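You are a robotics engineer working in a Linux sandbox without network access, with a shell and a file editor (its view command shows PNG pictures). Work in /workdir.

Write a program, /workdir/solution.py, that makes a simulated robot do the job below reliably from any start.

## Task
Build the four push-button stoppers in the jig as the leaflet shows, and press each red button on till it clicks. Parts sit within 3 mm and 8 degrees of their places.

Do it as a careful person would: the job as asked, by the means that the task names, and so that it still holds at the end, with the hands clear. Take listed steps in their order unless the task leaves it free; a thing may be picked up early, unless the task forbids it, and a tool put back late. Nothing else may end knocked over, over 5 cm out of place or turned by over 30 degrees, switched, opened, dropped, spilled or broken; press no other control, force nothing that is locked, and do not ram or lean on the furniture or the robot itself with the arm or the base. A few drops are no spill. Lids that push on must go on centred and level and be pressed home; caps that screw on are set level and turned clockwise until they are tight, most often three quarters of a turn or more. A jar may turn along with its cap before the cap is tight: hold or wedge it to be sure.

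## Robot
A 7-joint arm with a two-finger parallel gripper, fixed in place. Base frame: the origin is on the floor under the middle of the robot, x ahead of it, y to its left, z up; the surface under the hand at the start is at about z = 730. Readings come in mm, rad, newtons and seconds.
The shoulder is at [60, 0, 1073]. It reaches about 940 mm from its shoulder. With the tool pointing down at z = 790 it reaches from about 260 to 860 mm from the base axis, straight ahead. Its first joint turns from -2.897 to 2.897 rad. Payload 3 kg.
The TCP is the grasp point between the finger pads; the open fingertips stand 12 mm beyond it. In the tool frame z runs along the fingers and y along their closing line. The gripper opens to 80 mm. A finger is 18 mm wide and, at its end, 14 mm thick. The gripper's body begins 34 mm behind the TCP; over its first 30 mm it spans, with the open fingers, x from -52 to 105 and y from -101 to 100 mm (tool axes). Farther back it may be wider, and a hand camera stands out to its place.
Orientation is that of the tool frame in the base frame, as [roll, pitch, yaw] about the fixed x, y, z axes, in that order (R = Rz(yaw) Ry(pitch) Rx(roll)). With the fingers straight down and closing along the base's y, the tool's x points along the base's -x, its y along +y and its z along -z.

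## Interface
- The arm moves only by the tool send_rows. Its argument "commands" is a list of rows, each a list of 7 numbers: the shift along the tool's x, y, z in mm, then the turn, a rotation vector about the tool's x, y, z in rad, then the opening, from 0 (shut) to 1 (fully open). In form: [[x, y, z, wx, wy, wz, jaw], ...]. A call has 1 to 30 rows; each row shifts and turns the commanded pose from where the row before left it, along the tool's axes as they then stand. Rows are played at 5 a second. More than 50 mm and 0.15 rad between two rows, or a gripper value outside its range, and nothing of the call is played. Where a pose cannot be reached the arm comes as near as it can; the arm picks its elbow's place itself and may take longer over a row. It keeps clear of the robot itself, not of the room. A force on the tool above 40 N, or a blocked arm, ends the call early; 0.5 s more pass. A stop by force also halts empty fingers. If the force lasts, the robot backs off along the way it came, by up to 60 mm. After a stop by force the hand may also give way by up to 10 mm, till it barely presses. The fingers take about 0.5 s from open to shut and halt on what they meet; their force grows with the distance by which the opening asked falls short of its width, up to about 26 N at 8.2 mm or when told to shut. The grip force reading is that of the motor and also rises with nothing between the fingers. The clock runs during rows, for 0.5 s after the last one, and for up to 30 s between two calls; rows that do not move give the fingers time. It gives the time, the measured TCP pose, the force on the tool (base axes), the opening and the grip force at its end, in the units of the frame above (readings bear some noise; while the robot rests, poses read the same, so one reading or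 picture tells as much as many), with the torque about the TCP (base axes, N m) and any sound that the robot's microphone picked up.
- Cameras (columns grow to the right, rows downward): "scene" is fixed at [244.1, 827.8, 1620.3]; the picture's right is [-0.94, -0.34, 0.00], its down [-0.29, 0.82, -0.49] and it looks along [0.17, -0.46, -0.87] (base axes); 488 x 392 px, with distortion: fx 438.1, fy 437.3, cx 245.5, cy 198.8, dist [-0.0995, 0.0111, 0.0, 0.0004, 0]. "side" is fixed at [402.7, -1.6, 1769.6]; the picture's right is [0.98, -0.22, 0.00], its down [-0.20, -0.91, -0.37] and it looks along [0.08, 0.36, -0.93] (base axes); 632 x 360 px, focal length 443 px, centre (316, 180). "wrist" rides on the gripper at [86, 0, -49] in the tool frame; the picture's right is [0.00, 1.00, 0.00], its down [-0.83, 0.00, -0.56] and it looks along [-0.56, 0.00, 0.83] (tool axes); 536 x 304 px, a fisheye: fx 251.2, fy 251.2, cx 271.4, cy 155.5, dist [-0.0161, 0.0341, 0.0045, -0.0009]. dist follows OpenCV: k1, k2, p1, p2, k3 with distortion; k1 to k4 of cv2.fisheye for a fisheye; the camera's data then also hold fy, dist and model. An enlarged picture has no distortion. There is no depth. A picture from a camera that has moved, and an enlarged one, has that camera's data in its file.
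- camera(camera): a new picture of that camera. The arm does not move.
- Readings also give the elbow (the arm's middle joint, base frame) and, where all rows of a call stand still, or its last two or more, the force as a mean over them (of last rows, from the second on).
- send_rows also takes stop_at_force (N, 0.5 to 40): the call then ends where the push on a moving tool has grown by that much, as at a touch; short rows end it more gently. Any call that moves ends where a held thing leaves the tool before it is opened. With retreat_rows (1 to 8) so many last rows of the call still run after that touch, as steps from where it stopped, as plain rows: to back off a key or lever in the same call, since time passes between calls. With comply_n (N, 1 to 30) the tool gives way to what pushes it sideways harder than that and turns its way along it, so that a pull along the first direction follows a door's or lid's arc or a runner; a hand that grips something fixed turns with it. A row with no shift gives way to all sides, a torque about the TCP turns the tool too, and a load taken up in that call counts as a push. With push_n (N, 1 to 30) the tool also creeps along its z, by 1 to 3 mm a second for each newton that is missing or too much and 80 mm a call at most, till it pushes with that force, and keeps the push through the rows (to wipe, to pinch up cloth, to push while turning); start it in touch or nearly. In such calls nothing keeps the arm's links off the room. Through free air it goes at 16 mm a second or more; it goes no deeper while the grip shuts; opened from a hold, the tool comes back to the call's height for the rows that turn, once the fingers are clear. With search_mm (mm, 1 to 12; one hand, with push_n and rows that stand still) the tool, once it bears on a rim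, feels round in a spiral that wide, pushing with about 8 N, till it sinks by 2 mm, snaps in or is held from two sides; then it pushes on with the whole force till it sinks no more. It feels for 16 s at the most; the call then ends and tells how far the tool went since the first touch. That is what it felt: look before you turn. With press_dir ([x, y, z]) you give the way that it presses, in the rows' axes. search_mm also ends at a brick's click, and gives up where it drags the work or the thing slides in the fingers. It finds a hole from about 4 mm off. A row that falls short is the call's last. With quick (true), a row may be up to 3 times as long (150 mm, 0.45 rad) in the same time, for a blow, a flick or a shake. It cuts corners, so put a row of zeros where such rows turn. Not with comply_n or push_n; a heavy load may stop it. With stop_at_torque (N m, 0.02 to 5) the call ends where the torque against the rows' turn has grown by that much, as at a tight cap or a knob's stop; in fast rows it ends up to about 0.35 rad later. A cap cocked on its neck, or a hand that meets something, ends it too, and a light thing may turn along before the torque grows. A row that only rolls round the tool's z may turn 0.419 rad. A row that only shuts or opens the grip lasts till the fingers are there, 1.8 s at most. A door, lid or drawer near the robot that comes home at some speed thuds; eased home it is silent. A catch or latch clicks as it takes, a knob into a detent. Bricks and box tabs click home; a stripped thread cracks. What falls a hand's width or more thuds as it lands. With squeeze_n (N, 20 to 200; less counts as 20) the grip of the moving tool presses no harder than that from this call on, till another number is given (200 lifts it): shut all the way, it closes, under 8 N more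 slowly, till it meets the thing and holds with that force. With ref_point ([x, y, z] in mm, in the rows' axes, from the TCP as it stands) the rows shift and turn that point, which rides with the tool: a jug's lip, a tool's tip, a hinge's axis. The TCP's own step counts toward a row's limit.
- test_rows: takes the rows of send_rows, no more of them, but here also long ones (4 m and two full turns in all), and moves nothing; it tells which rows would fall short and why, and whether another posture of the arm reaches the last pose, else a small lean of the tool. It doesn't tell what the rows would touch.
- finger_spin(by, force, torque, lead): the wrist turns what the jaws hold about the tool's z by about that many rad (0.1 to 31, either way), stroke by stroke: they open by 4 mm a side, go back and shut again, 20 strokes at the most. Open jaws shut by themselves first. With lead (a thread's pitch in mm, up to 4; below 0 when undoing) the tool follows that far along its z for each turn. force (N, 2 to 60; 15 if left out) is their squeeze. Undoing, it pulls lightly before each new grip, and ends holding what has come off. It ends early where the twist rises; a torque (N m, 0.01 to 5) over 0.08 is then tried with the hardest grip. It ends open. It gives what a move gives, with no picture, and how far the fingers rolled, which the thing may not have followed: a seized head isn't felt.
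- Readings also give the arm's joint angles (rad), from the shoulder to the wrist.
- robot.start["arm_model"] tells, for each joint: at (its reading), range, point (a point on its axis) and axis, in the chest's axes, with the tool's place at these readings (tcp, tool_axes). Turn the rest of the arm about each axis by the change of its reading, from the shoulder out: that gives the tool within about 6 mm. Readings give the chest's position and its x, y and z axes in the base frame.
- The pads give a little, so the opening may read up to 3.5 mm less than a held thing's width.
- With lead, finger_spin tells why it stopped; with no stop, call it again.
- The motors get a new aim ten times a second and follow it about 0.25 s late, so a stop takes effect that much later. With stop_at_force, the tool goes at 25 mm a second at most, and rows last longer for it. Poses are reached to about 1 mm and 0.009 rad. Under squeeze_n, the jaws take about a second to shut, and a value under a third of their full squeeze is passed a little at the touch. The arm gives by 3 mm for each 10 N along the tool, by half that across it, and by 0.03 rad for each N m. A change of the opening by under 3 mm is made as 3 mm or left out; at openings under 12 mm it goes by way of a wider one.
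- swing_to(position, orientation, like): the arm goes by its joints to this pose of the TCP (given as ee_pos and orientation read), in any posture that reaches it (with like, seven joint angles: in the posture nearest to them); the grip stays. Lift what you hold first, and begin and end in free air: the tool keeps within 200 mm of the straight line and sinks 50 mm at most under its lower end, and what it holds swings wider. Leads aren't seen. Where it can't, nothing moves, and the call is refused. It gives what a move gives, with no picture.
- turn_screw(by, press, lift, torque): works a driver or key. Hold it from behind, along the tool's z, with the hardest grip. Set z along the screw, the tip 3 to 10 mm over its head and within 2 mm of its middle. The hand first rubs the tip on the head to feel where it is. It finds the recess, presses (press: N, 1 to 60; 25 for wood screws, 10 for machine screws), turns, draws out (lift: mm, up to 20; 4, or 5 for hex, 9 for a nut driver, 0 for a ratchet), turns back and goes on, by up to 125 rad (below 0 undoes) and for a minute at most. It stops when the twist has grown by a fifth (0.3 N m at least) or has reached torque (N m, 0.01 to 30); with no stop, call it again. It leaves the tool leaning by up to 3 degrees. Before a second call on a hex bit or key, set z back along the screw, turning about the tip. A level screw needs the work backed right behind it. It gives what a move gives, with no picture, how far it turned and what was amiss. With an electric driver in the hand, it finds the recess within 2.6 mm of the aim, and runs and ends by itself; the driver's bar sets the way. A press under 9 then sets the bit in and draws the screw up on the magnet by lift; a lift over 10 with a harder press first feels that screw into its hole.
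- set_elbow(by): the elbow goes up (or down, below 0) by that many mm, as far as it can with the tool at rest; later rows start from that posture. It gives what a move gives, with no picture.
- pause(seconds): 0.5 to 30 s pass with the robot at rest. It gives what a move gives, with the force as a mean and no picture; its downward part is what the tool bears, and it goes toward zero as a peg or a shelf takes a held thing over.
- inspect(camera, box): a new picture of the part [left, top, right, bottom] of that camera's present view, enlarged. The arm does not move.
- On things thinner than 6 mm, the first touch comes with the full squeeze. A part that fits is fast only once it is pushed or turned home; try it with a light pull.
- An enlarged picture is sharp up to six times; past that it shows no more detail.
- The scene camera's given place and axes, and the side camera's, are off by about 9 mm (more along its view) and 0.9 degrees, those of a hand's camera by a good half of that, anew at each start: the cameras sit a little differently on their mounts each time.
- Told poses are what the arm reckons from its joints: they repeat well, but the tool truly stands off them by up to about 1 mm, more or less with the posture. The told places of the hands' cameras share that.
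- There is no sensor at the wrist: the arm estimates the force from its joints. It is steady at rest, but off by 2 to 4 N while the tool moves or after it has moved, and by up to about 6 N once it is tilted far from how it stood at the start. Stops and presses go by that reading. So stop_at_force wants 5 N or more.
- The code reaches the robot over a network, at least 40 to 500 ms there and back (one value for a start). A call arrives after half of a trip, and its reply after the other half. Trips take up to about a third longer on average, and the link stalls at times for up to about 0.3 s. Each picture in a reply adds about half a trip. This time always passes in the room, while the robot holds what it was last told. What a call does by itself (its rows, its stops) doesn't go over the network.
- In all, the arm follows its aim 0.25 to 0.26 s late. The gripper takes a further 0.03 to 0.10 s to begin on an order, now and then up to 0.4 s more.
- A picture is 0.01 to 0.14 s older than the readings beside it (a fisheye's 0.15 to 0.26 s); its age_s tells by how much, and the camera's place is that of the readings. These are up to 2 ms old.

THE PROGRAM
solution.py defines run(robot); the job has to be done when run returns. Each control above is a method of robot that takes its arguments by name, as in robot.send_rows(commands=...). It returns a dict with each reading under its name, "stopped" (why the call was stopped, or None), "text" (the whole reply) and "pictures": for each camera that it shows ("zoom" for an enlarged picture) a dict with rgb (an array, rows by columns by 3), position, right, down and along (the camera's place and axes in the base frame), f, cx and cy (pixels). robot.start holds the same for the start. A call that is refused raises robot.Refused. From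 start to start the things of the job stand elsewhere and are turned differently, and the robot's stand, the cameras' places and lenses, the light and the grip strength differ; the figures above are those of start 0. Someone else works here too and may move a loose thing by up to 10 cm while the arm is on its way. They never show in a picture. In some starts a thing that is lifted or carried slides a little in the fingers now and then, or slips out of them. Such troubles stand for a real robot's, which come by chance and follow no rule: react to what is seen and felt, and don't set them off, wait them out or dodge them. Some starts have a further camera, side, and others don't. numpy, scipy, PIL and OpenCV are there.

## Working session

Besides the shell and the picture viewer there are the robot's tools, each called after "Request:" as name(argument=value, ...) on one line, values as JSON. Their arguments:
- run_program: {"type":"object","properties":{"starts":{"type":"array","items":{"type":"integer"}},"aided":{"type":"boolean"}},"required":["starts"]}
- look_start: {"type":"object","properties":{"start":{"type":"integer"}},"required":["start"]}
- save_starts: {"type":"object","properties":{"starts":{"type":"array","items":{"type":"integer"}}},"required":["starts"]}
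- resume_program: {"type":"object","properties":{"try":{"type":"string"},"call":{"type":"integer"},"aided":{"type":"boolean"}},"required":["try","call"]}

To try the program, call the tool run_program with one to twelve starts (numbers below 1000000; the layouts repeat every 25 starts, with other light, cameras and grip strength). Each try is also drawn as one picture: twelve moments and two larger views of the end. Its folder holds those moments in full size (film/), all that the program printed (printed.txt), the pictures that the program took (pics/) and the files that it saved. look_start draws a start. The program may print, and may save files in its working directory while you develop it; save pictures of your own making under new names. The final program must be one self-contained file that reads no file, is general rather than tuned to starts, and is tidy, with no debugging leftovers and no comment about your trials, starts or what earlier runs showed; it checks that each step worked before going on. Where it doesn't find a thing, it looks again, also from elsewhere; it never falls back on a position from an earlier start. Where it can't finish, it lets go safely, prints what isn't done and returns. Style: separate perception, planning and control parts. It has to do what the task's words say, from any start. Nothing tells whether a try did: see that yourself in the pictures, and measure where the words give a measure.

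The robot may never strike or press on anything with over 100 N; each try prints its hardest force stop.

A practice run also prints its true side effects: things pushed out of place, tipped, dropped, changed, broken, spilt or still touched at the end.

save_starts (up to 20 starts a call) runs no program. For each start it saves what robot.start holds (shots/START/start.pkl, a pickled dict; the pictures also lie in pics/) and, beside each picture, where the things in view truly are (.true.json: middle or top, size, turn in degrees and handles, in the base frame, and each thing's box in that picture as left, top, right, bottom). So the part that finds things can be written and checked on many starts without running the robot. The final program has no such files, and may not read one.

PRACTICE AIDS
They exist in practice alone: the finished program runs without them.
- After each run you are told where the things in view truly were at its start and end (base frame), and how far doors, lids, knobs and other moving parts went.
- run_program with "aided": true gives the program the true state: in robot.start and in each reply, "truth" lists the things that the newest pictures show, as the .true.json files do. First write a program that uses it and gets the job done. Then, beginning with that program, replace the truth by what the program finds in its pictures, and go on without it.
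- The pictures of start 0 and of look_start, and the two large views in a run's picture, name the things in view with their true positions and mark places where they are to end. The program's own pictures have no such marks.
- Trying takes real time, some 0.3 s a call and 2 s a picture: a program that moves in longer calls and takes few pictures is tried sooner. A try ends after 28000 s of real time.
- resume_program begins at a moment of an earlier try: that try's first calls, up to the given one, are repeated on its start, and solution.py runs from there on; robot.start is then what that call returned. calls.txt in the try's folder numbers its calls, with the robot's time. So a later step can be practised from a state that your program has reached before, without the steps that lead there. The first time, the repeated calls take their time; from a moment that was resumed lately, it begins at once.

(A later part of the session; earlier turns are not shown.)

```bash
cd /workdir; cat src/d_control.py
```

```text
# ======================================================================================
# Control
# ======================================================================================

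OVER_NESTS = 102.0        # height of the TCP over the table at which the fingers clear a finished stopper


class Trouble(Exception):
    """A step did not work; the message says how."""


class Lost(Trouble):
    """No part of a kind can be had."""


class Dropped(Trouble):
    """The held part has left the fingers."""

    def __init__(self, kind):
        super().__init__(f"the {kind.name} left the fingers")
        self.kind = kind


class Arm:
    """Moves of the tool between poses, and of the fingers."""

    def __init__(self, robot):
        self.robot, self.reply = robot, robot.start
        self.opening = min(self.reply["grip_width"], FULL_OPENING)
        self.hold = None
        self.clicked = False

    @property
    def axes(self):
        return Rotation.from_euler("xyz", self.reply["orientation"]).as_matrix()

    @property
    def pose(self):
        at, axes = np.array(self.reply["ee_pos"], float), self.axes
        yaw = azimuth(axes[:, 1]) - np.pi / 2
        yaw += 2 * np.pi * round((bearing(at) - self.reply["joint angles"][6] - yaw) / (2 * np.pi))
        return Pose(at, yaw, float(np.arctan2(axes[:, 2] @ heading(yaw), -axes[2, 2])))

    @property
    def width(self):
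        return self.reply["grip_width"]

    @property
    def fingers(self):
        return [Block(self.pose, box) for box in finger_boxes(self.width)]

    def heed(self, reply):
        """Takes in the reply to a move; tells whether that ran to its end."""
        self.reply = reply
        self.clicked |= any(line.startswith("heard") and ("snap" in line or "click" in line)
                            for line in reply["text"].splitlines())
        if self.hold and self.width < self.hold.kind.width - 5:
            kind = self.hold.kind
            self.open(kind.width + 8)
            raise Dropped(kind)
        return not reply["stopped"]

    def send(self, rows, **options):
        """Plays rows of shift and turn."""
        jaw = min(self.opening / FULL_OPENING, 1.0)
        return self.heed(self.robot.send_rows(commands=[[*map(float, row), jaw] for row in rows], **options))

    def rest(self, rows, **options):
        return self.send(np.zeros((rows, 6)), **options)

    def move(self, route, step=None, **options):
        """Goes straight from pose to pose; tells whether nothing stopped it."""
        step = step or (22 if self.hold else 42)
        poses = [pose for a, b in zip([self.pose] + route, route) for pose in a.steps_to(b, step, 0.13)]
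        for first in range(0, len(poses), 29):
            at, axes, rows = self.pose.at, self.axes, []
            for pose in poses[first:first + 29]:
                swing = Rotation.from_matrix(axes.T @ pose.axes).as_rotvec()
                swing = unit(swing) * min(np.linalg.norm(swing), 0.145) * (np.linalg.norm(swing) > 0.007)
                rows.append([*((pose.at - at) @ axes), *swing])
                at, axes = pose.at, axes @ turn(swing)
            if not self.send(rows + [np.zeros(6)], **options):
                return False
        return True

    def mend_posture(self, tolerance):
        """Undoes a drift from the posture that the plans expect, in swings so small that the tool stays put."""
        place = {"position": self.reply["ee_pos"], "orientation": self.reply["orientation"]}
        joints, wanted = np.array(self.reply["joint angles"]), Posture(self.pose).joints
        drift = abs(wanted - joints).max()
        steps = np.linspace(joints, wanted, int(drift / 0.2) + 2)[1:] if drift > tolerance else []
        with suppress(self.robot.Refused):
            return all(self.heed(self.robot.swing_to(**place, like=step.tolist())) for step in steps)
        return True

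    def follow(self, route):
        """Moves along a route; where the tool leans far, and the forearm hangs low, in stages that keep its posture."""
        if max(abs(pose.lean) for pose in [self.pose, *route]) < 0.4:
            return self.move(route) and self.mend_posture(0.6)
        stages = [pose for a, b in zip([self.pose] + route, route) for pose in a.steps_to(b, 120, 0.45)]
        return all(self.move([pose]) and self.mend_posture(0.12) for pose in stages)

    def settle(self, pose, tolerance=0.35):
        """Goes to a pose close by and takes out the error that a move leaves."""
        for _ in range(4):
            if abs(self.pose.at - pose.at).max() < tolerance:
                return
            self.move([pose])

    def lower(self, pose, step, force):
        """Goes to a pose gently; tells whether it got there without meeting anything."""
        self.move([pose], step, stop_at_force=force)
        return np.linalg.norm(self.pose.at - pose.at) < 2.0

    def open(self, opening):
        self.opening, self.hold = opening, None
        self.rest(3)

    def close(self, squeeze):
        self.opening = 0.0
        self.rest(6, squeeze_n=squeeze)


class HandCamera:
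    def __init__(self, arm):
        self.arm, self.correction = arm, np.zeros(6)
        self.lens = self.whole()
        self.mount = (self.lens.eye - arm.pose.at) @ arm.axes, arm.axes.T @ self.lens.axes

    def aim(self, target, distance, yaw, lean):
        """The pose that has the target in the middle of the picture."""
        pose = Pose(target, yaw, lean)
        return pose.moved(-pose.axes @ (self.mount[0] + distance * self.mount[1][:, 2]))

    def eye(self, pose):
        return pose.at + pose.axes @ self.mount[0]

    def whole(self):
        return View(self.arm.robot.camera(camera="wrist")["pictures"]["wrist"], self.correction)

    def shoot(self, points, margin=4):
        """An enlarged picture that takes in the points."""
        self.lens.told = self.arm.pose.at + self.arm.axes @ self.mount[0], self.arm.axes @ self.mount[1]
        pixels = self.lens.correct(self.correction).project(points)
        lower = np.clip(pixels.min(0) - margin, 0, self.lens.size - 24)
        upper = np.clip(pixels.max(0) + margin, lower + 24, self.lens.size)
        reply = self.arm.robot.inspect(camera="wrist", box=[float(edge) for edge in (*lower, *upper)])
        return View(reply["pictures"]["zoom"], self.correction, self.arm.fingers)


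class Builder:
    """The job, step by step."""

    def __init__(self, robot):
        self.robot, self.arm = robot, Arm(robot)
        self.camera = HandCamera(self.arm)
        self.scene, self.steps = None, None

    # ---------------------------------------------------------------- getting to know the table

    def locate_jig(self):
        """Finds the jig roughly and brings the hand high over it."""
        arm, high = self.arm, TABLE_HEIGHT + 325
        guesses = [find_jig(View(picture), TABLE_HEIGHT) for picture in self.robot.start["pictures"].values()]
        lookouts = [(jig.origin, jig.facing) for jig in guesses if jig]
        bearings = bearing(arm.pose.at) + np.array([0, -0.7, 0.7, -1.4])
        lookouts += [(SHOULDER + 520 * heading(angle), angle) for angle in bearings]
        arm.opening = FULL_OPENING
        for target, facing in lookouts:
            arm.move([arm.pose.at_height(high), Pose(target - 90 * heading(facing), facing).at_height(high)])
            jig = find_jig(self.camera.whole(), TABLE_HEIGHT)
            if jig:
                return jig
        raise Trouble("the jig was not found")

    def calibrate_camera(self, jig):
        """Looks at the empty nests from several sides; gives the exact jig."""
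        target = jig.place([0, 0, PLATE_HEIGHT])
        outline = jig.place(lattice([-150, 150], [-36, 36], [PLATE_HEIGHT]))
        sides = [(0, -30, 280), (70, 0, 300), (0, 0, 260), (-70, 0, 300), (0, 20, 280), (0, 0, 190)]
        for attempt in range(3):
            views = []
            for yaw, lean, distance in sides:
                pose = self.camera.aim(target, distance + 15 * attempt, jig.facing + np.radians(yaw), np.radians(lean))
                self.arm.move([pose])
                self.arm.rest(1)
                views.append(self.camera.shoot(outline))
            correction, found, misfit = calibrate(views, jig)
            if misfit < 0.8:
                self.camera.correction = correction
                return found
        raise Trouble("the nests could not be measured")

    def measure_table(self, jig):
        """Finds the table's edges, and the walls beside it."""
        for away, height in ((-135, 335), (-170, 380), (-100, 400)):
            self.arm.move([Pose(jig.place([0, away, height]), jig.facing)])
            self.arm.rest(1)
            table = find_table(self.camera.whole(), jig)
            if table:
                return table
        raise Trouble("the table's edges were not found")

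    def read_leaflet(self, jig):
        """Finds the leaflet and reads which body goes in which nest."""
        card = None
        for right, distance in ((0, 450), (-70, 420), (70, 420), (0, 500)):
            self.arm.move([self.camera.aim(jig.place([right, 220, 115]), distance, jig.facing, np.radians(28))])
            card = find_card([self.camera.shoot(jig.place(lattice([-340, 340], [130, 300], [0, 200])))], jig) or card
            if card:
                panel = card.place(*lattice([95, 210], [160, 240]).T)
                bodies = read_body_order(self.camera.shoot(panel), card)
                if bodies:
                    return card, bodies
        raise Trouble("the leaflet could not be read")

    # ---------------------------------------------------------------- keeping track of the parts

    def note(self, parts, bonus=0.0):
        """Maps freshly seen parts where no surer one stands, favouring them by bonus; gives those that are new."""
        def yields(known, part):
            if part.kind is known.kind:
                return part.score + bonus > known.score
            return part.kind is not SPRING and (known.kind is SPRING or part.score > known.score)

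        new = []
        for part in parts:
            rivals = [other for other in self.scene.loose if part.overlaps(other)]
            if not rivals:
                new.append(part)
            if all(yields(other, part) and not other.astray for other in rivals):
                self.scene.loose = [other for other in self.scene.loose if other not in rivals] + [part]
        return new

    def look_over(self, area):
        """A picture of an area (left, right, near, far) of the table, and the upright parts in it."""
        table = self.scene.table
        shown = table.clip(area, 25)
        view = self.camera.shoot(self.scene.jig.place(lattice(np.linspace(shown[0], shown[1], 3), shown[2:], [0, 35])))
        if self.arm.hold:
            view.covers.append(self.arm.hold.part(self.arm.pose))
        return view, spot_parts(view, self.scene, table.clip(area))

    def survey(self, shift=0.0):
        """Maps the upright parts afresh."""
        jig, table, seen = self.scene.jig, self.scene.table, []
        self.arm.opening = FULL_OPENING
        rights = np.linspace(table.left + 135, table.right - 135, 4) + shift
        for right in rights[::-1] if jig.local(self.arm.pose.at)[0] > 0 else rights:
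            self.travel(in_the_open(self.scene, Pose(jig.place([right, -50, 305]), jig.facing, np.radians(-10))))
            for near, far in ((table.near - 5, 40), (-10, table.far - 30)):
                seen += self.look_over((right - 180, right + 180, near, far))[1]
        self.scene.loose = [part for part in self.scene.loose if part.astray]
        self.note(seen)

    def study(self, kind, point, likely=None):
        """Looks at a point from two sides for a part that lies in any way; maps it, or else the likely one."""
        views = []
        for pose in plan_looks(self.scene, point, self.camera):
            self.travel(pose)
            self.arm.rest(1)
            views.append(self.camera.shoot(point + (CUBE - 0.5) * (80 if kind is SPRING else 125)))
        part = (fit_fallen(views, self.scene, kind, point) if views else None) or likely
        if part:
            self.scene.loose.append(part)
        return part is not None

    def seek(self, kind, place):
        """Looks round a place for a part of this kind that the map lacks; tells whether it found one."""
        scene = self.scene
        right, away, _ = scene.jig.local(place)
        self.arm.opening = FULL_OPENING
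        lookout = Pose(scene.jig.place([right, min(away - 20, 0), 230]), scene.jig.facing, np.radians(-14))
        self.travel(in_the_open(scene, lookout))
        view, parts = self.look_over(scene.jig.square(place, LOOK_ROUND))
        parts = [part for part in parts if part.score > PLAIN_FIT]
        self.note([part for part in parts if part.kind is not kind])
        standing = [part for part in parts if not any(part.overlaps(other) for other in scene.loose)]
        if any(self.study(kind, part.middle, part) for part in standing):
            return True
        return any(self.study(kind, point) for point in suspect_places(view, scene, kind, place))

    def lacks(self, kind):
        """Whether the map has fewer parts of this kind than the job takes."""
        known = sum(part.kind is kind for part in self.scene.loose + self.scene.jig.built())
        return known < sum(step.count(kind) for step in self.steps)

    def search(self, kind, place, shift=0.0):
        """Looks for the parts of this kind that the map lacks, from a place outward over the table."""
        jig, table = self.scene.jig, self.scene.table
        others = jig.place(lattice(np.linspace(table.left + 110, table.right - 110, 5) + shift / 2,
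                                   np.linspace(table.near + 110, table.far - 130, 3), [0]))
        for lookout in [place, *sorted(others, key=lambda other: level_distance(other, place))]:
            if self.lacks(kind):
                self.seek(kind, lookout)

    def sight(self, part):
        """Looks at a part and its neighbours from over it; gives the part as it is now, or None."""
        scene = self.scene
        view, parts = self.look_over(scene.jig.square(part.middle, 62))
        rivals = [other for other in parts
                  if other.overlaps(part) and other.kind not in (part.kind, SPRING) and not part.astray]
        seen = None if rivals else fit_mapped(view, scene, part)
        scene.loose.remove(part)
        self.note(rivals + [other for other in parts if not other.overlaps(part)], bonus=0.15)
        if seen:
            scene.loose.append(seen)
        return seen

    # ---------------------------------------------------------------- handling parts

    def travel(self, goal):
        arm = self.arm
        for _ in range(3):
            route = plan_route(self.scene, arm.pose, goal, max(arm.opening, arm.width), arm.hold)
            if route and arm.follow(route) and np.linalg.norm(arm.pose.at - goal.at) < 5:
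                return
            self.rise(min(arm.pose.at[2] - self.scene.jig.table + 30, 200))
        raise Trouble("the hand could not get to where it was wanted")

    def rise(self, height):
        self.arm.move([self.arm.pose.at_height(max(self.arm.pose.at[2], self.scene.jig.table + height))])

    def take(self, grasp):
        """Takes a loose part; tells whether it is in the fingers."""
        arm, scene, kind = self.arm, self.scene, grasp.part.kind
        arm.opening = grasp.opening
        self.travel(grasp.above)
        part = self.sight(grasp.part)
        if part is None:
            scene.failed.append(grasp.pose)
            self.search(kind, grasp.part.middle)
            return False
        grasp = replace(grasp, part=part, pose=grasp.pose.moved(part.foot - grasp.part.foot))
        room = Surroundings(scene, without=part).room(way_down(grasp.above, grasp.pose), grasp.opening)
        if room < min(grasp.room, ROOMY) - 0.9:
            return False
        arm.move([grasp.above])
        if arm.lower(grasp.pose.moved(2 * UP), 5, 9):
            arm.settle(grasp.pose, 0.5)
            hold = Hold.of(part, arm.pose)
            arm.close(kind.squeeze)
            if -4.5 < arm.width - kind.width < 1.5:
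                scene.loose.remove(part)
                arm.hold = hold
                arm.move([grasp.above])
                return True
            arm.open(grasp.opening)
        scene.failed.append(grasp.pose)
        scene.loose.remove(part)
        arm.move([grasp.above])
        self.search(kind, part.middle)
        return False

    def put_down(self):
        """Sets the held part on bare table, as nearly upright as it can."""
        arm, scene, hold = self.arm, self.scene, self.arm.hold
        for _ in range(3):
            goal = plan_put_down(scene, hold, arm.pose)
            if goal is None:
                break
            self.travel(goal.moved(CARRY * UP))
            part = hold.part(goal)
            _, neighbours = self.look_over(scene.jig.square(part.middle, 62))
            if any(level_distance(other.middle, part.middle) < 70 for other in self.note(neighbours)):
                continue
            arm.move([goal.moved(25 * UP)])
            arm.lower(goal, 2, 6)
            arm.open(hold.kind.width + 14)
            arm.move([goal.moved(CARRY * UP)])
            if not self.study(hold.kind, part.middle):
                self.search(hold.kind, part.middle)
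            return
        raise Trouble(f"there is no room to put the {hold.kind.name} down")

    def fetch(self, kind, nest):
        """Gets a part of this kind into the upright hand, standing it up or making room first if need be."""
        shifts = [-45, 45]
        for _ in range(14):
            grasp = choose_grasp(self.scene, kind, nest.floor) or choose_clearing(self.scene, kind)
            if grasp is None and not shifts:
                break
            if grasp is None:
                self.survey(shifts[-1])
                self.search(kind, nest.floor, shifts.pop())
            elif self.take(grasp):
                if grasp.part.kind is kind and grasp.pose.lean == 0 and grasp.part.tilt < 0.07:
                    return
                self.put_down()
        raise Lost(f"no {kind.name} could be picked up")

    # ---------------------------------------------------------------- building

    def check_hold(self):
        """Measures the part in the fingers; tells whether it still sits as it was taken."""
        arm = self.arm
        expected = arm.hold.part(arm.pose)
        view = self.camera.shoot(np.vstack([expected.skin(), expected.moved(-8 * UP).skin()]), 14)
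        part = fit_held(view, expected, arm.axes)
        if part.score < GOOD_FIT:
            return False
        arm.hold = Hold.of(part, arm.pose)
        return part.tilt < 0.075 and np.linalg.norm(part.middle - expected.middle) < 2.5

    def over_nest(self, nest, height):
        """The pose that centres the held part over a nest, its foot so high over the plate."""
        pose = Pose(nest.axis, self.scene.jig.facing)
        return pose.moved(nest.axis + height * UP - self.arm.hold.part(pose).foot)

    def insert(self, nest):
        """Lowers the held part into its place; tells whether it went in and was let go."""
        arm, kind = self.arm, self.arm.hold.kind
        entry = NEST_RING.height if kind is STEM else STEM.shape.height
        self.travel(self.over_nest(nest, STEM.shape.height + 16))
        for _ in range(3):
            arm.move([self.over_nest(nest, entry + 16)])
            if not self.check_hold():
                break
            arm.settle(self.over_nest(nest, entry + 3))
            if self.press_on(nest) if kind is BUTTON else self.slide_in(nest):
                arm.open(kind.width + 12)
                self.rise(OVER_NESTS)
                return True
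        arm.move([self.over_nest(nest, STEM.shape.height + 16)])
        return False

    def slide_in(self, nest):
        """Lowers the held part; where a chamfer checks it, goes on from where that has guided it."""
        arm, kind = self.arm, self.arm.hold.kind
        goal, force = self.over_nest(nest, kind.let_go), 12 if kind is SEAL else 7
        return arm.lower(goal, 2.5, force) or arm.lower(arm.pose.at_height(goal.at[2]), 2.5, force)

    def press_on(self, nest):
        """Sets the held button on its stem and presses; tells whether it clicked."""
        arm = self.arm
        arm.lower(self.over_nest(nest, BUTTON.seat + 0.5), 1.5, 6)
        for options in ({"push_n": 11}, {"push_n": 16}, {"push_n": 16, "search_mm": 2}):
            if not arm.clicked:
                arm.rest(10, **options)
        return arm.clicked

    def confirm(self, nest, kind, in_doubt):
        """Looks whether a part of this kind sits home in the nest, and notes where the stem's tip is."""
        arm, scene = self.arm, self.scene
        arm.open(70)
        for swing in (0, 0.6):
            self.travel(Pose(nest.floor, scene.jig.facing + swing).at_height(scene.jig.table + OVER_NESTS))
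            view = self.camera.shoot(np.vstack([nest.seated(kind).skin(), nest.seated(STEM).skin()]), 10)
            part = fit_seated(view, nest, kind, scene.table, in_doubt) if kind is not BUTTON or arm.clicked else None
            if part:
                nest.parts.append(part)
            if nest.parts and nest.parts[-1].kind is not BUTTON:
                nest.axis = find_axis(view, nest)
            if part:
                return True
        return False

    def attempt(self, nest, kind):
        """One go at adding a part to a nest; tells whether it is home."""
        arm = self.arm
        try:
            if arm.hold:
                self.put_down()
            self.fetch(kind, nest)
            arm.clicked = False
            if not self.insert(nest):
                self.put_down()
                return self.confirm(nest, kind, in_doubt=True)
            if self.confirm(nest, kind, in_doubt=False):
                return True
            self.search(kind, nest.floor)
        except Dropped as drop:
            place = arm.pose.at
            self.rise(OVER_NESTS)
            if drop.kind is kind and level_distance(place, nest.floor) < 40 and self.confirm(nest, kind, in_doubt=True):
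                return True
            self.search(drop.kind, place)
        return False

    def add(self, nest, kind):
        """Adds a part to a nest; gives why that could not be done, or None."""
        reason = "it would not go in"
        for _ in range(6):
            try:
                if self.attempt(nest, kind):
                    return None
            except Lost as trouble:
                return str(trouble)
            except (Trouble, self.robot.Refused) as trouble:
                reason = str(trouble)
        return reason

    # ---------------------------------------------------------------- the job

    def prepare(self):
        jig = self.calibrate_camera(self.locate_jig())
        table = self.measure_table(jig)
        card, bodies = self.read_leaflet(jig)
        self.scene = Scene(jig, table, card)
        self.steps = [[STEM] * 4, [SEAL] * 4, bodies, [SPRING] * 4, [BUTTON] * 4]
        self.survey()
        if len(self.scene.loose) < 20:
            known = self.scene.loose
            self.survey(45)
            self.note(known)

    def build(self):
        """Does the leaflet's steps in their order; gives what is left undone."""
        undone = []
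        for done, step in enumerate(self.steps):
            for nest, kind in zip(self.scene.jig.nests, step):
                reason = self.add(nest, kind) if len(nest.parts) == done else None
                if reason:
                    undone.append(f"nest {nest.name} from the {kind.name} on ({reason})")
        return undone

    def withdraw(self):
        """Lets go of anything held, on the table or else on what is under it, and takes the hand clear."""
        arm = self.arm
        with suppress(Trouble, self.robot.Refused):
            if arm.hold:
                self.put_down()
        with suppress(Trouble, self.robot.Refused):
            if arm.hold:
                arm.lower(arm.pose.moved((self.scene.jig.table - arm.hold.part(arm.pose).bottom) * UP), 2, 6)
                arm.open(arm.hold.kind.width + 10)
        arm.move([arm.pose.at_height(max(arm.pose.at[2], TABLE_HEIGHT + 190))])


def run(robot):
    builder = Builder(robot)
    try:
        builder.prepare()
        undone = builder.build()
    except (Trouble, robot.Refused) as trouble:
        undone = [f"all four stoppers ({trouble})"]
    finally:
        builder.withdraw()
    print("Not done: " + "; ".join(undone) if undone else "All four stoppers are built and their buttons clicked.")
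```

```bash
cd /workdir; sed -n 1,300p src/b_perception.py
```

```text
# ======================================================================================
# Perception
# ======================================================================================

SLIDE = np.eye(6)[:2]         # twists (shift, turn) of a part that stays upright at its height
FREE = np.diag([1, 1, 1, 0.06, 0.06, 0.06])       # and of one that may lie in any way
GOOD_FIT = 0.4                # share of its edges that confirms a part where it is expected
SURE_FIT = 0.5                # and that shows a part where none was known
PLAIN_FIT = 0.66              # and that leaves no doubt which way it stands
DEPTH_IN_USE = 330.0          # how far behind the jig parts are sought
LOOK_ROUND = 135.0            # and how far round a place, in one picture


class View:
    """A picture with its camera; correction is the mount's error (shift, turn) in the camera's axes."""

    def __init__(self, picture, correction=np.zeros(6), covers=()):
        self.rgb = np.asarray(picture["rgb"])
        self.covers = list(covers)            # the fingers, and what they hold
        self.size = np.array(self.rgb.shape[1::-1])
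        self.focal = np.array([picture["f"], picture.get("fy", picture["f"])])
        self.centre = np.array([picture["cx"], picture["cy"]]) - 0.5
        self.model, self.dist = picture.get("model"), picture.get("dist")
        left, _, right = np.linalg.svd(np.array([picture["right"], picture["down"], picture["along"]], float).T)
        self.told = np.array(picture["position"], float), left @ right
        self.log = np.log(self.rgb.astype(np.float32) + 20)
        self.slopes, self.heeded = {}, np.float32(1)
        self.correct(correction)

    def correct(self, correction):
        position, axes = self.told
        self.eye, self.axes = position + axes @ correction[:3], axes @ turn(correction[3:])
        return self

    def project(self, points):
        local = (np.asarray(points, float) - self.eye) @ self.axes
        if self.model == "fisheye":
            off_axis = np.linalg.norm(local[..., :2], axis=-1, keepdims=True)
            angle = np.minimum(np.arctan2(off_axis, local[..., 2:]), 1.5)
            flat = unit(local[..., :2]) * angle * np.polyval([*self.dist[3::-1], 1], angle ** 2)
        else:
            flat = local[..., :2] / np.maximum(local[..., 2:], 1.0)
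            if self.model is not None:
                square = np.minimum((flat ** 2).sum(-1, keepdims=True), 1.2)
                flat = flat * np.polyval([self.dist[4], self.dist[1], self.dist[0], 1], square)
        return flat * self.focal + self.centre

    def shows(self, pixels, margin=3):
        return ((pixels >= margin) & (pixels <= self.size - 1 - margin)).all(-1)

    def scale(self, point):
        """Pixels to a millimetre at a point."""
        return self.focal[0] / max((point - self.eye) @ self.axes[:, 2], 20.0)

    def may_hide(self, thing, part):
        """Whether a thing comes near the line of sight to a part."""
        sight, offsets = unit(part.middle - self.eye), thing.skin() - self.eye
        aside = offsets - np.outer(offsets @ sight, sight)
        return np.linalg.norm(aside, axis=1).min() < np.hypot(part.kind.shape.radius, part.kind.shape.height / 2) + 15

    def edge_strength(self, pixels, normals, blur):
        blur = 1.4 ** max(0, round(np.log(blur) / np.log(1.4)))
        if blur not in self.slopes:
            slopes = (cv2.Sobel(self.log, -1, *order) * self.heeded for order in ((1, 0), (0, 1)))
            self.slopes[blur] = [cv2.GaussianBlur(slope, (0, 0), blur) * (blur / 8) for slope in slopes]
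        across, down = (read(slope, pixels) for slope in self.slopes[blur])
        return np.linalg.norm(across * normals[..., :1] + down * normals[..., 1:], axis=-1)

    def without(self, points):
        """The view, blind to the edges at these points."""
        other, marks = copy(self), np.ones(self.rgb.shape[:2], np.uint8)
        for point, pixel in zip(points, self.project(points)):
            if self.shows(pixel, -5):
                cv2.circle(marks, np.round(pixel).astype(int).tolist(), round(1.2 + 0.5 * self.scale(point)), 0, -1)
        other.slopes, other.heeded = {}, np.float32(marks[..., None])
        return other

    def normals(self, points, tangents):
        pixels = self.project(points)
        along = unit(self.project(points + 0.1 * tangents) - pixels)
        return pixels, np.stack([along[:, 1], -along[:, 0]], -1)

    def paint(self, mask, points, value, grow=0):
        hull = cv2.convexHull(np.clip(self.project(points), -2e4, 2e4).astype(np.int32))
        cv2.fillConvexPoly(mask, hull, value)
        if grow:
            cv2.polylines(mask, [hull], True, value, int(2 * grow) + 1)


def read(image, pixels):
    """The image's values at a two-dimensional array of pixels."""
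    pixels = pixels.astype(np.float32)
    return cv2.remap(image, pixels[..., 0], pixels[..., 1], cv2.INTER_LINEAR)


def annulus(inner, outer, cell):
    span = np.arange(-int(outer / cell), int(outer / cell) + 1) * cell
    radius = np.hypot(*np.meshgrid(span, span))
    mask = ((radius >= inner) & (radius <= outer)).astype(np.float32)
    return mask / mask.sum()


def peaks(response, least, spacing, count):
    """Indices of the highest local maxima."""
    found = np.argwhere((response == cv2.dilate(response, np.ones((spacing, spacing)))) & (response > least))
    return [tuple(index) for index in found[np.argsort(-response[tuple(found.T)])][:count]]


def blueness(rgb):
    rgb = rgb.astype(np.float32)
    return np.clip((rgb[..., 2] - rgb[..., :2].mean(-1)) / (rgb.mean(-1) + 25), 0, 0.6)


def find_jig(view, table):
    """The row of four blue nests, roughly, or None."""
    cell = 3.0
    xs, ys = np.arange(-300, 1100, cell), np.arange(-1000, 1000, cell)
    ground = lattice(xs, ys, [table + PLATE_HEIGHT + 2]).reshape(len(xs), len(ys), 3)
    blue = read(blueness(view.rgb), view.project(ground))
    response = cv2.filter2D(blue, -1, annulus(16, 25, cell)) - (
        cv2.filter2D(blue, -1, annulus(0, 11, cell)) + cv2.filter2D(blue, -1, annulus(29, 33, cell))) / 2
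    rings = np.array(peaks(response, 0.03, 9, 14), float)
    rows = []
    for i, first in enumerate(rings):
        for last in rings[:i]:
            if abs(np.linalg.norm(last - first) * cell - 3 * NEST_PITCH) < 25:
                strength = map_coordinates(response, np.linspace(first, last, 4).T, order=1)
                rows.append((strength.mean() + strength.min(), strength.min(), first, last))
    if not rows:
        return None
    _, weakest, first, last = max(rows, key=lambda row: row[0])
    if weakest < 0.01:
        return None
    origin = np.array([*((first + last) / 2 * cell + [xs[0], ys[0]]), table])
    facing = azimuth(last - first) + np.pi / 2
    return Jig(origin, azimuth(heading(facing) * np.sign(heading(facing) @ origin)))


def nest_edges(jig, eye):
    """Points where the nests stand against the bright plate, and the directions off the blue."""
    points, outward = [], []
    arc = np.linspace(-1.2, 1.2, 24)
    for nest in jig.nests:
        near = azimuth(eye - nest.floor)
        for radius, z, angles, sign in ((24, 8.3, near + np.pi + arc, 1), (24, 0, near + arc, 1),
                                        (16.6, 7.4, near + 0.6 * arc, -1), (16.6, 0, near + np.pi + 0.6 * arc, -1)):
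            points.append(nest.floor + radius * heading(angles) + z * UP)
            outward.append(sign * heading(angles))
    return np.vstack(points), np.vstack(outward)


def calibrate(views, jig):
    """The hand camera's mounting error and the exact jig, from views of the empty nests.

    Also gives the median distance, in pixels, of the edges from where they should be.
    """
    def unpack(state):
        return state[:6], Jig(jig.origin + state[6:9], jig.facing + state[9])

    rim = np.vstack([nest.floor + 21 * heading(np.linspace(0, 2 * np.pi, 24)) + 4 * UP for nest in jig.nests])
    shifts = lattice(np.arange(-36, 37), np.arange(-36, 37))[:, None]
    seen = []
    for view in views:
        blue = cv2.GaussianBlur(np.minimum(blueness(view.rgb), 0.3), (0, 0), 3)
        tried = view.project(rim) + shifts
        seen.append(tried[read(blue, tried).mean(1).argmax()])

    def coarse_misfit(state):
        errors = [(view.correct(state[:6]).project(rim + state[6:9]) - pixels).ravel()
                  for view, pixels in zip(views, seen)]
        return np.concatenate(errors + [state[:3] * 0.3, state[3:6] * 200, state[8:9]])

    state = np.append(least_squares(coarse_misfit, np.zeros(9)).x, 0.0)
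    brightness = [cv2.GaussianBlur(view.rgb[..., :2].sum(-1, dtype=np.float32), (0, 0), 0.7) for view in views]
    for reach in (8, 5, 3, 2, 2):
        correction, found = unpack(state)
        matches = []
        for view, image in zip(views, brightness):
            points, outward = nest_edges(found, view.correct(correction).eye)
            pixels, normals = view.normals(points, np.cross(UP, outward))
            normals *= np.sign(((view.project(points + 0.1 * outward) - pixels) * normals).sum(1))[:, None]
            offsets = np.arange(-reach - 0.5, reach + 0.51, 0.25)
            lines = pixels[:, None] + normals[:, None] * offsets[:, None]
            profile = map_coordinates(image, lines[..., ::-1].transpose(2, 0, 1), order=3)
            rise = profile[:, 4:] - profile[:, :-4]
            best = rise.argmax(1)
            usable = (best > 0) & (best < rise.shape[1] - 1) & (rise.max(1) > 15) & view.shows(pixels, 10)
            matches.append((pixels + normals * offsets[2:-2][best][:, None], normals, usable))

        def misfit(state):
            correction, guess = unpack(state)
            edges = [view.correct(correction).project(nest_edges(guess, view.eye)[0]) for view in views]
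            errors = [((edge - pixels) * normals).sum(1)[usable]
                      for edge, (pixels, normals, usable) in zip(edges, matches)]
            return np.concatenate(errors + [np.full(20, guess.table - jig.table)])

        scales = [1] * 3 + [0.003] * 3 + [1] * 3 + [0.01]
        result = least_squares(misfit, state, loss="soft_l1", f_scale=0.5, x_scale=scales)
        state = result.x
    return (*unpack(state), float(np.median(abs(result.fun))) if len(result.fun) > 600 else np.inf)


def find_table(view, jig):
    """The table's edges and the pale walls that it stands against, or None."""
    image = cv2.GaussianBlur(view.log, (0, 0), 0.6)
    edges, walls = [], []
    for side, outward, along, least in ((-1, -X, np.outer(np.linspace(-200, 20, 40), Y), 260),
                                        (1, X, np.outer(np.linspace(-200, 20, 40), Y), 260),
                                        (0, -Y, np.outer(np.linspace(-380, 380, 40), X), 100)):
        offsets = np.arange(least, least + 400.0)
        pixels = view.project(jig.place(offsets[:, None, None] * outward + along))
        values, shown = read(image, pixels), view.shows(pixels)
        steps = (values[8:] - values[:-8]) * (shown[8:] & shown[:-8])[..., None]
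        strength = np.median(np.linalg.norm(steps, axis=-1), axis=1)
        if strength.max() < 0.25:
            return None
        first = np.argmax(strength > 0.25)
        edge = first + strength[first:first + 12].argmax()
        edges.append((offsets[edge] + 4) * outward.sum())
        beyond = values[edge + 10:edge + 40].mean(0) - values[max(edge - 30, 0):edge - 2].mean(0)
        if side and np.median(beyond.min(-1)) > 0.05:
            walls.append(side)
    top = view.project(jig.place(lattice(np.linspace(-300, 300, 20), np.linspace(-180, -70, 6), [0])))
    return Table(*edges, DEPTH_IN_USE, walls, np.median(read(image, top[None])[0], axis=0))


def find_card(views, jig):
    """The leaflet, by its foot and lower sides against the dark table, or None."""
    images = [cv2.GaussianBlur(view.log[..., 2], (0, 0), 0.8) for view in views]
    along, up = np.linspace(-0.48, 0.48, 50) * CARD_WIDTH, np.linspace(5, 110, 15)

    def card_at(state):
        return Card(jig.place([state[0], state[1], 0]), jig.facing + state[2])

    def misfit(state, gap):
        card, steps = card_at(state), []
        inner, outer = (np.vstack([card.place(along, np.full(50, 1 + inset))]
                                  + [card.place(np.full(15, side * (CARD_WIDTH / 2 - inset)), up) for side in (-1, 1)])
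                        for inset in (gap, -gap))
        for view, image in zip(views, images):
            pixels = view.project(np.stack([inner, outer]))
            values = read(image, pixels)
            steps.append(np.clip(values[0] - values[1], -0.2, 0.5) * view.shows(pixels).all(0))
        return -np.mean(steps)

    guesses = lattice(np.arange(-200, 201, 16), np.arange(90, 300, 8), np.radians(np.arange(-15, 16, 3)))
    state = min(guesses, key=lambda guess: misfit(guess, 7))
    for gap in (5, 2.5):
        simplex = state + np.vstack([np.zeros(3), np.diag([1, 1, 0.004]) * gap])
        result = minimize(misfit, state, args=(gap,), method="Nelder-Mead", options={"initial_simplex": simplex})
        state = result.x
    return card_at(state) if result.fun < -0.2 else None


def read_body_order(view, card):
    """The bodies of nests A to D in the leaflet's step 4, each drawn over a red arrow, or None."""
    cell = 0.5
    right, up = np.meshgrid(np.arange(100, 205, cell), np.arange(235, 165, -cell))
    panel = read(view.log, view.project(card.place(right, up)))
    panel = panel - np.percentile(panel.reshape(-1, 3), 75, axis=0)
    red = panel[..., 0] - panel[..., 1:].mean(-1)
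    count, _, boxes, middles = cv2.connectedComponentsWithStats((red > max(0.25, 0.5 * red.max())).astype(np.uint8))
    arrows = sorted(range(1, count), key=lambda i: -boxes[i, cv2.CC_STAT_AREA])[:4]
    arrows.sort(key=lambda i: middles[i, 0])
    if len(arrows) < 4 or np.ptp(np.diff(middles[arrows, 0])) * cell > 4:
        return None
    shades = []
    for i in arrows:
        column, top = int(middles[i, 0]), boxes[i, cv2.CC_STAT_TOP]
        shades.append(np.mean(panel[max(0, top - 18):max(1, top - 4), max(0, column - 8):column + 9, 1]))
    ranked = np.sort(shades)
    if not ranked[2] - ranked[1] > 0.2:
        return None
    return [BLACK_BODY if shade <= ranked[1] else CREAM_BODY for shade in shades]


def in_sight(view, points, part, covers):
    """Which of a part's points are hidden by none of the covers, nor by the hand."""
    sight, seen = unit(view.eye - points), np.ones(len(points), bool)
    for cover in view.covers + list(covers):
        if view.may_hide(cover, part):
            seen &= ~cover.contains(points[:, None] + sight[:, None] * np.arange(1, 110, 1.5)[:, None]).any(1)
    return seen


def visible_edges(view, shape, part, step, covers):
    """A shape's edges at a part's pose that the view shows, from its foot in the base's axes."""
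    points, tangents = shape.edges((view.eye - part.foot) @ part.axes, step)
    points, tangents = points @ part.axes.T, tangents @ part.axes.T
    pixels = view.project(points + part.foot)
    cells = np.round(pixels / max(0.7 * step * view.scale(part.foot), 1.0)) @ [1, 1e4]
    distinct = np.unique(cells, return_index=True)[1]
    distinct = distinct[view.shows(pixels[distinct])]
    seen = distinct[in_sight(view, points[distinct] + part.foot, part, covers)]
    return points[seen], tangents[seen]


def search_shape(view, shape, part, reach, covers):
    """The part, shifted level by up to reach to where the shape meets most edges."""
    points, tangents = visible_edges(view, shape, part, 1.5, covers)
```

```bash
cd /workdir; sed -n 300,600p src/b_perception.py
```

```text
    points, tangents = visible_edges(view, shape, part, 1.5, covers)
    if len(points) < 12:
        return replace(part, score=0.0, evidence=-np.inf)
    foot, (_, normals) = part.foot, view.normals(points + part.foot, tangents)
    for cell, count in ((reach / 8, 8), (reach / 32, 4)):
        steps = np.arange(-count, count + 1) * cell
        shifts = lattice(steps, steps, [0])[:, None]
        pixels = view.project(points + foot + shifts)
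        strength = view.edge_strength(pixels, normals[None], cell * view.scale(foot) * 0.6)
        scores = (strength / (strength + 0.04)).mean(1)
        foot = foot + shifts[scores.argmax(), 0]
    return replace(part, foot=foot, score=scores.max(), evidence=(scores.max() - 0.3) * len(points))


def match_edges(view, middle, arms, tangents, spread, twists):
    """Finds the picture's edges near the given ones.

    Gives how far off they lie, how far to trust each, whether it counts as seen, and how each twist moves it.
    """
    pixels, normals = view.normals(middle + arms, tangents)
    offsets = np.arange(-2 * spread, 2 * spread + 0.1, 0.25)
    strength = view.edge_strength(pixels[:, None] + normals[:, None] * offsets[:, None], normals[:, None], 1)
    inner, offsets = strength[:, 1:-1], offsets[1:-1]
    ridge = inner * ((inner >= strength[:, :-2]) & (inner > strength[:, 2:]))
    best = (ridge / (ridge + 0.03) * np.exp(-0.5 * (offsets / spread) ** 2)).argmax(1)
    errors, ridge = offsets[best], ridge[np.arange(len(best)), best]
    weights = (ridge / (ridge + 0.03)) ** 2 / (1 + (2 * errors / spread) ** 2)
    slopes = np.stack([((view.project(middle + arms + 0.01 * (twist[:3] + np.cross(twist[3:], arms))) - pixels)
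                        * normals).sum(1) * 100 for twist in twists], 1)
    return errors, weights, (abs(errors) < 1.5) & (ridge > 0.015), slopes


def refine_shape(views, shape, part, twists, covers):
    """The part, moved along the twists till the shape lies on the pictures' edges."""
    edges = [visible_edges(view, shape, part, 0.7, covers) for view in views]
    if min(len(points) for points, _ in edges) < 25:
        return replace(part, score=0.0, evidence=-np.inf)
    middle, swing = part.middle, np.eye(3)
    for spread in (4, 3, 3, 2, 2, 1.5, 1.5):
        matches = [match_edges(view, middle, (points + part.foot - part.middle) @ swing.T, tangents @ swing.T,
                               spread, twists) for view, (points, tangents) in zip(views, edges)]
        errors, weights, seen, slopes = (np.concatenate(column) for column in zip(*matches))
        stiffness = slopes.T @ (slopes * weights[:, None]) + np.eye(len(twists))
        step = np.linalg.solve(stiffness, slopes.T @ (weights * errors)) @ twists
        middle, swing = middle + step[:3], turn(step[3:]) @ swing
    moved = Part.about(part.kind, middle, swing @ part.axes)
    return replace(moved, score=seen.mean(), evidence=0.7 * (seen - 0.4).sum())


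def fit_part(view, part, reach, twists=SLIDE, covers=(), shape=None):
    """The part's pose in a view, from a guess."""
    variants = (shape or part.kind.shape).variants
    tries = [(search_shape(view, variant, part, reach, covers), variant) for variant in variants]
    tries.sort(key=lambda found: -found[0].score)
    fits = [refine_shape([view], variant, found, twists, covers) for found, variant in tries[:3]]
    return max(fits, key=lambda fit: fit.score)


def fit_held(view, expected, tool):
    """The pose of a held part, which may have slid along the pads or swung between them."""
    squash = expected.kind.squash
    pressed = replace(expected, axes=tool @ np.diag([1 + 0.6 * squash, 1 - squash, 1]) @ tool.T @ expected.axes)
    twists = np.vstack([FREE[:3], np.concatenate([np.zeros(3), tool[:, 1] / 15])])

    def fit_from(drop, pitch):
        guess = Part.about(pressed.kind, pressed.middle - drop * UP, turn(pitch * tool[:, 1]) @ pressed.axes)
        return fit_part(view, fit_part(view, guess, 4, twists), 1, twists)

    best = fit_from(0, 0)
    if best.score < 0.55 or np.linalg.norm(best.foot - expected.foot) > 2.5:
        others = [fit_from(drop, pitch) for drop, pitch in ((3, 0), (6, 0), (11, 0), (-4, 0), (2, 0.3), (2, -0.3))]
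        best = max([best] + others, key=lambda fit: fit.score + 0.06 * (fit is best))
    left, _, right = np.linalg.svd(best.axes)
    sight = unit(expected.middle - view.eye)          # one view tells little about depth
    return replace(best, axes=left @ right).moved(-0.7 * sight * ((best.middle - expected.middle) @ sight))


def mask_out(view, scene, things):
    """Mask of the picture without the things (each a set of points), the leaflet, the table's edge and the hand."""
    mask, table = np.ones(view.rgb.shape[:2], np.uint8), scene.table
    edge = scene.jig.place(lattice(np.linspace(table.left, table.right, 40), [table.near - 25, table.near + 4], [0]))
    for points in things + [scene.card.skin(), edge] + [cover.skin() for cover in view.covers]:
        ahead = points[(points - view.eye) @ view.axes[:, 2] > 15]
        if len(ahead) > 2:
            view.paint(mask, ahead, 0, grow=2 * view.scale(scene.jig.origin))
    return mask


def roughness(view):
    """How much fine detail there is about each pixel."""
    grey = view.log.mean(-1)
    return np.minimum(abs(cv2.GaussianBlur(grey, (0, 0), 0.8) - cv2.GaussianBlur(grey, (0, 0), 3.0)), 0.2)


class Ground:
    """An area (left, right, near, far) of the table at some height, as a view shows it."""

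    CELL = 1.5

    def __init__(self, view, jig, area, height, mask):
        rights, aways = (np.arange(low - 40, high + 40, self.CELL) for low, high in (area[:2], area[2:]))
        local = lattice(rights, aways, [height]).reshape(len(rights), len(aways), 3)
        self.inside = ((local[..., :2] >= area[::2]) & (local[..., :2] <= area[1::2])).all(-1)
        self.points = jig.place(local)
        self.pixels, self.scale = view.project(self.points), view.scale(self.points.mean((0, 1)))
        self.valid = read(mask.astype(np.float32), self.pixels)

    def mean(self, feature, inner, outer):
        """A feature's mean over a ring round each place, and the share of that ring that is seen."""
        values = read(cv2.GaussianBlur(feature, (0, 0), max(0.5, 0.5 * self.scale)), self.pixels) * self.valid
        kernel = annulus(inner, outer, self.CELL)
        share = cv2.filter2D(self.valid, -1, kernel)
        return cv2.filter2D(values, -1, kernel) / (share + 1e-3), share

    def best(self, response, least, count):
        return [self.points[index] for index in peaks(response * self.inside, least, 21, count)]


def likely_places(view, jig, kind, mask, area):
    """Feet of the places in an area where something stands out from the table as this kind does."""
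    height, inner, outer = kind.face
    ground = Ground(view, jig, area, height, mask)
    feature = roughness(view) if kind is SPRING else view.log @ np.float32(kind.tint)
    face, face_seen = ground.mean(feature, inner, outer)
    around, around_seen = ground.mean(feature, kind.shape.radius + 5, kind.shape.radius + 11)
    response = (face - (2 if kind is SPRING else 1) * around) * ((face_seen > 0.7) & (around_seen > 0.35))
    return [point - height * UP for point in ground.best(response, kind.contrast, 6)]


def wire_detail(view, part):
    """How much detail of the size of a spring's wire there is about each pixel."""
    grey, scale = view.log.mean(-1), view.scale(part.foot)
    return abs(cv2.GaussianBlur(grey, (0, 0), max(0.5, 0.3 * scale)) - cv2.GaussianBlur(grey, (0, 0), 1.2 * scale))


def has_looks(view, part, table, covers=()):
    """Whether the picture has the part's colour, or a spring's detail, where the part is taken to show."""
    flesh = part.flesh()[::len(part.kind.shape.flesh) // 300 + 1]
    pixels = np.clip(view.project(flesh[in_sight(view, flesh, part, covers)]), 0, view.size - 1)[None]
    if pixels.size == 0:
        return False
    excess = read(view.log, pixels)[0] - table.colour
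    if (np.median(abs(excess[:, 2] - excess[:, 0] - 0.2)) > 0.28) != part.kind.vivid:
        return False
    if part.kind is SPRING:
        return read(wire_detail(view, part), pixels).mean() > 0.045
    return np.percentile(excess @ part.kind.tint, 80) > part.kind.least_tint


def is_right_way_up(view, part):
    """Whether the picture does not rather show the part with its other end up."""
    if part.kind.reversible or part.kind is STEM or part.astray:
        return True
    return fit_part(view, Part.about(part.kind, part.middle, turn(np.pi * X)), 4).evidence < 1.16 * part.evidence


def fit_mapped(view, scene, part):
    """A mapped part as a view shows it now, or None; where it is hidden, the map holds."""
    covers = scene.around(part)
    if in_sight(view, part.skin(), part, covers).mean() < 0.4:
        return part
    seen = fit_part(view, part, 6, covers=covers)
    borne_out = seen.score > GOOD_FIT and has_looks(view, seen, scene.table, covers) and is_right_way_up(view, seen)
    return seen if borne_out else None


def spot_parts(view, scene, area):
    """The parts that stand upright in an area (left, right, near, far) of the bare table."""
    mask, parts = mask_out(view, scene, [scene.jig.plate()] + [nest.skin() for nest in scene.jig.nests]), []
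    for kinds in (KINDS[:-1], KINDS[-1:]):          # the slight springs are sought in what is left
        fits = [fit_part(view, Part(kind, foot), 4 if kind is SPRING else 12)
                for kind in kinds for foot in likely_places(view, scene.jig, kind, mask, area)]
        for part in sorted(fits, key=lambda fit: -fit.evidence):
            if part.score < SURE_FIT or read(mask, view.project(part.skin())[None]).mean() < 0.7:
                continue
            if has_looks(view, part, scene.table) and not any(part.overlaps(other) for other in parts):
                view.paint(mask, part.skin(), 0, grow=2 * view.scale(part.foot))
                if is_right_way_up(view, part):
                    parts.append(part)
    return parts


def fit_seated(view, nest, kind, table, in_doubt):
    """The part of this kind that sits home in a nest, or None; in doubt, the picture must show it more clearly."""
    part = fit_part(view, nest.seated(kind), 3, covers=[nest])
    if in_doubt and not (part.score > 0.57 if kind is SPRING else has_looks(view, part, table)):
        return None
    return part if part.score > GOOD_FIT and level_distance(part.foot, nest.floor) < 2.8 else None


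def find_axis(view, nest):
    """Where the tip of a nest's stem stands, at the height of the plate."""
    tip = fit_part(view, nest.seated(STEM), 2, covers=nest.parts[1:], shape=STEM_TIP)
    top = nest.parts[-1].foot - nest.parts[-1].kind.seat * UP
    return tip.foot if tip.score > GOOD_FIT and level_distance(tip.foot, top) < 1.8 else top


def attitudes(kind):
    """Axes for all the ways that a fallen part may lie."""
    tilts = (0, 22, 45, 68, 90) if kind.reversible else (0, 25, 50, 77, 90, 102, 130, 155, 180)
    return [turn(angle * UP) @ turn(tilt * Y) for tilt in np.radians(tilts)
            for angle in np.linspace(0, 2 * np.pi, 1 + int(20 * np.sin(tilt)), endpoint=False)]


def fit_any_way(view, scene, kind, middle, reach):
    """The likeliest poses of a part that lies in any way near a point, best first, each with its shape."""
    covers = scene.around()
    tries = [(search_shape(view, shape, Part.about(kind, middle, axes), reach, covers), shape)
             for axes in attitudes(kind) for shape in kind.shape.variants[::3]]
    tries.sort(key=lambda found: -found[0].evidence)
    tries[9:] = sorted(tries[9:], key=lambda found: -found[0].score)[:3]          # a pose may show few edges
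    fits = [(refine_shape([view], shape, refine_shape([view], shape, part, FREE, covers), FREE, covers), shape)
            for part, shape in tries]
    fits = [(part, shape) for part, shape in fits if has_looks(view, part, scene.table, covers)]
    return sorted(fits, key=lambda fit: -fit[0].evidence)


def known_edges(view, scene):
    """Points on the edges that the jig and the mapped parts make in a view."""
    jig, covers = scene.jig, scene.around()
    corners = np.array([(-1, -1), (1, -1), (1, 1), (-1, 1)]) * [PLATE_LENGTH / 2, PLATE_WIDTH / 2]
    rim = np.vstack([np.linspace(a, b, 400) for a, b in zip(corners, np.roll(corners, 1, 0))])
    things = [(NEST_RING, Part(STEM, nest.floor)) for nest in jig.nests]
    things += [(part.kind.shape.variants[0], part) for part in scene.loose + jig.built()]
    return np.vstack([jig.place(np.insert(rim, 2, height, axis=1)) for height in (0, PLATE_HEIGHT)]
                     + [part.foot + visible_edges(view, shape, part, 0.7, covers)[0] for shape, part in things])


def meets(scene, part):
    """The largest share of a part that lies within any one thing."""
    return max(thing.contains(part.flesh()).mean() for thing in scene.around() + [scene.jig, scene.card])


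def come_to_rest(view, scene, part):
    """The part, moved on along the line of sight till it bears on something."""
    for _ in range(50):
        if part.bottom < scene.jig.table + 1 or meets(scene, part):
            break
        part = part.moved(2 * unit(part.middle - view.eye))
    return part


def could_lie(scene, part):
    """Whether a part that is not yet mapped could be at rest at this pose."""
    height = part.bottom - scene.jig.table
    borne = abs(height) < 4 or (height > 0 and meets(scene, part.moved(-6 * UP)) > 0)
    mapped = any(part.overlaps(other) for other in scene.loose if other.kind is part.kind)
    return borne and not mapped and meets(scene, part) < 0.2


def suspect_places(view, scene, kind, place):
    """Points round a place where a fallen part of this kind seems to lie, the likeliest first."""
    jig, edges = scene.jig, known_edges(view, scene)
    rings, parts = [nest.floor + NEST_RING.skin for nest in jig.nests], scene.loose + jig.built()
    known, view = rings + [part.skin() for part in parts], view.without(edges)
    mask = mask_out(view, scene, known) * cv2.erode(view.heeded, np.ones((7, 7)))
    ground = Ground(view, jig, scene.table.clip(jig.square(place, LOOK_ROUND)), 5 + kind.shape.radius * 0.7, mask)
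    detail, seen = ground.mean(roughness(view), 0, kind.shape.radius + 3)
    places = ground.best(detail * seen, 0.006, 5)
    solid = np.vstack(known + [jig.plate()])
    for spot in place[:2] + lattice(np.arange(-60, 61, 30), np.arange(-60, 61, 30)):          # on top of other things
        under = solid[np.linalg.norm(solid[:, :2] - spot, axis=1) < 20]
        if len(under):
            places.append(np.append(spot, min(under[:, 2].max() + 8, jig.table + 55)))
    unlike = mask_out(view, scene, [part.skin() for part in parts if part.kind is kind])
    bare = mask_out(view, scene, known)

    def merit(fit):
        pixels = view.project(fit.skin())[None]
        return fit.evidence * (read(unlike, pixels).mean() > 0.3) * (1 if read(bare, pixels).mean() > 0.25 else 0.5)

    fits = [fit for place in places for fit, _ in fit_any_way(view, scene, kind, place, kind.shape.radius + 6)[:2]]
    suspects = []
    for fit in sorted(fits, key=merit, reverse=True):
        if merit(fit) > 10 and all(level_distance(fit.middle, other.middle) > 20 for other in suspects):
            suspects.append(fit)
    return [come_to_rest(view, scene, fit).middle for fit in suspects[:3]]


def fit_fallen(views, scene, kind, middle):
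    """The pose of a part near a point, from views of it from two sides; or None."""
    covers, fits = scene.around(), []
    for view, other in (views, views[::-1]):
        for part, shape in fit_any_way(view, scene, kind, middle, kind.shape.radius + 6)[:4]:
            ray = unit(part.middle - view.eye)
            along = [search_shape(other, shape, part.moved(ray * depth), 1.5, covers)
                     for depth in np.arange(-36, 37, 2.0)]
            depth = (max(along, key=lambda fit: fit.score).foot - part.foot) @ ray
            fit = refine_shape(views, shape, part.moved(ray * depth), FREE, covers)
            fits += [refine_shape(views, variant, fit, FREE, covers) for variant in kind.shape.variants]
    fits = [fit for fit in fits if fit.score > SURE_FIT and could_lie(scene, fit)]
    best = max(fits, key=lambda fit: fit.evidence, default=None)
    if best and best.tilt < 0.15 and abs(best.bottom - scene.jig.table) < 3:
        return Part(kind, np.append(best.middle[:2], scene.jig.table), score=best.score)
    return best
```

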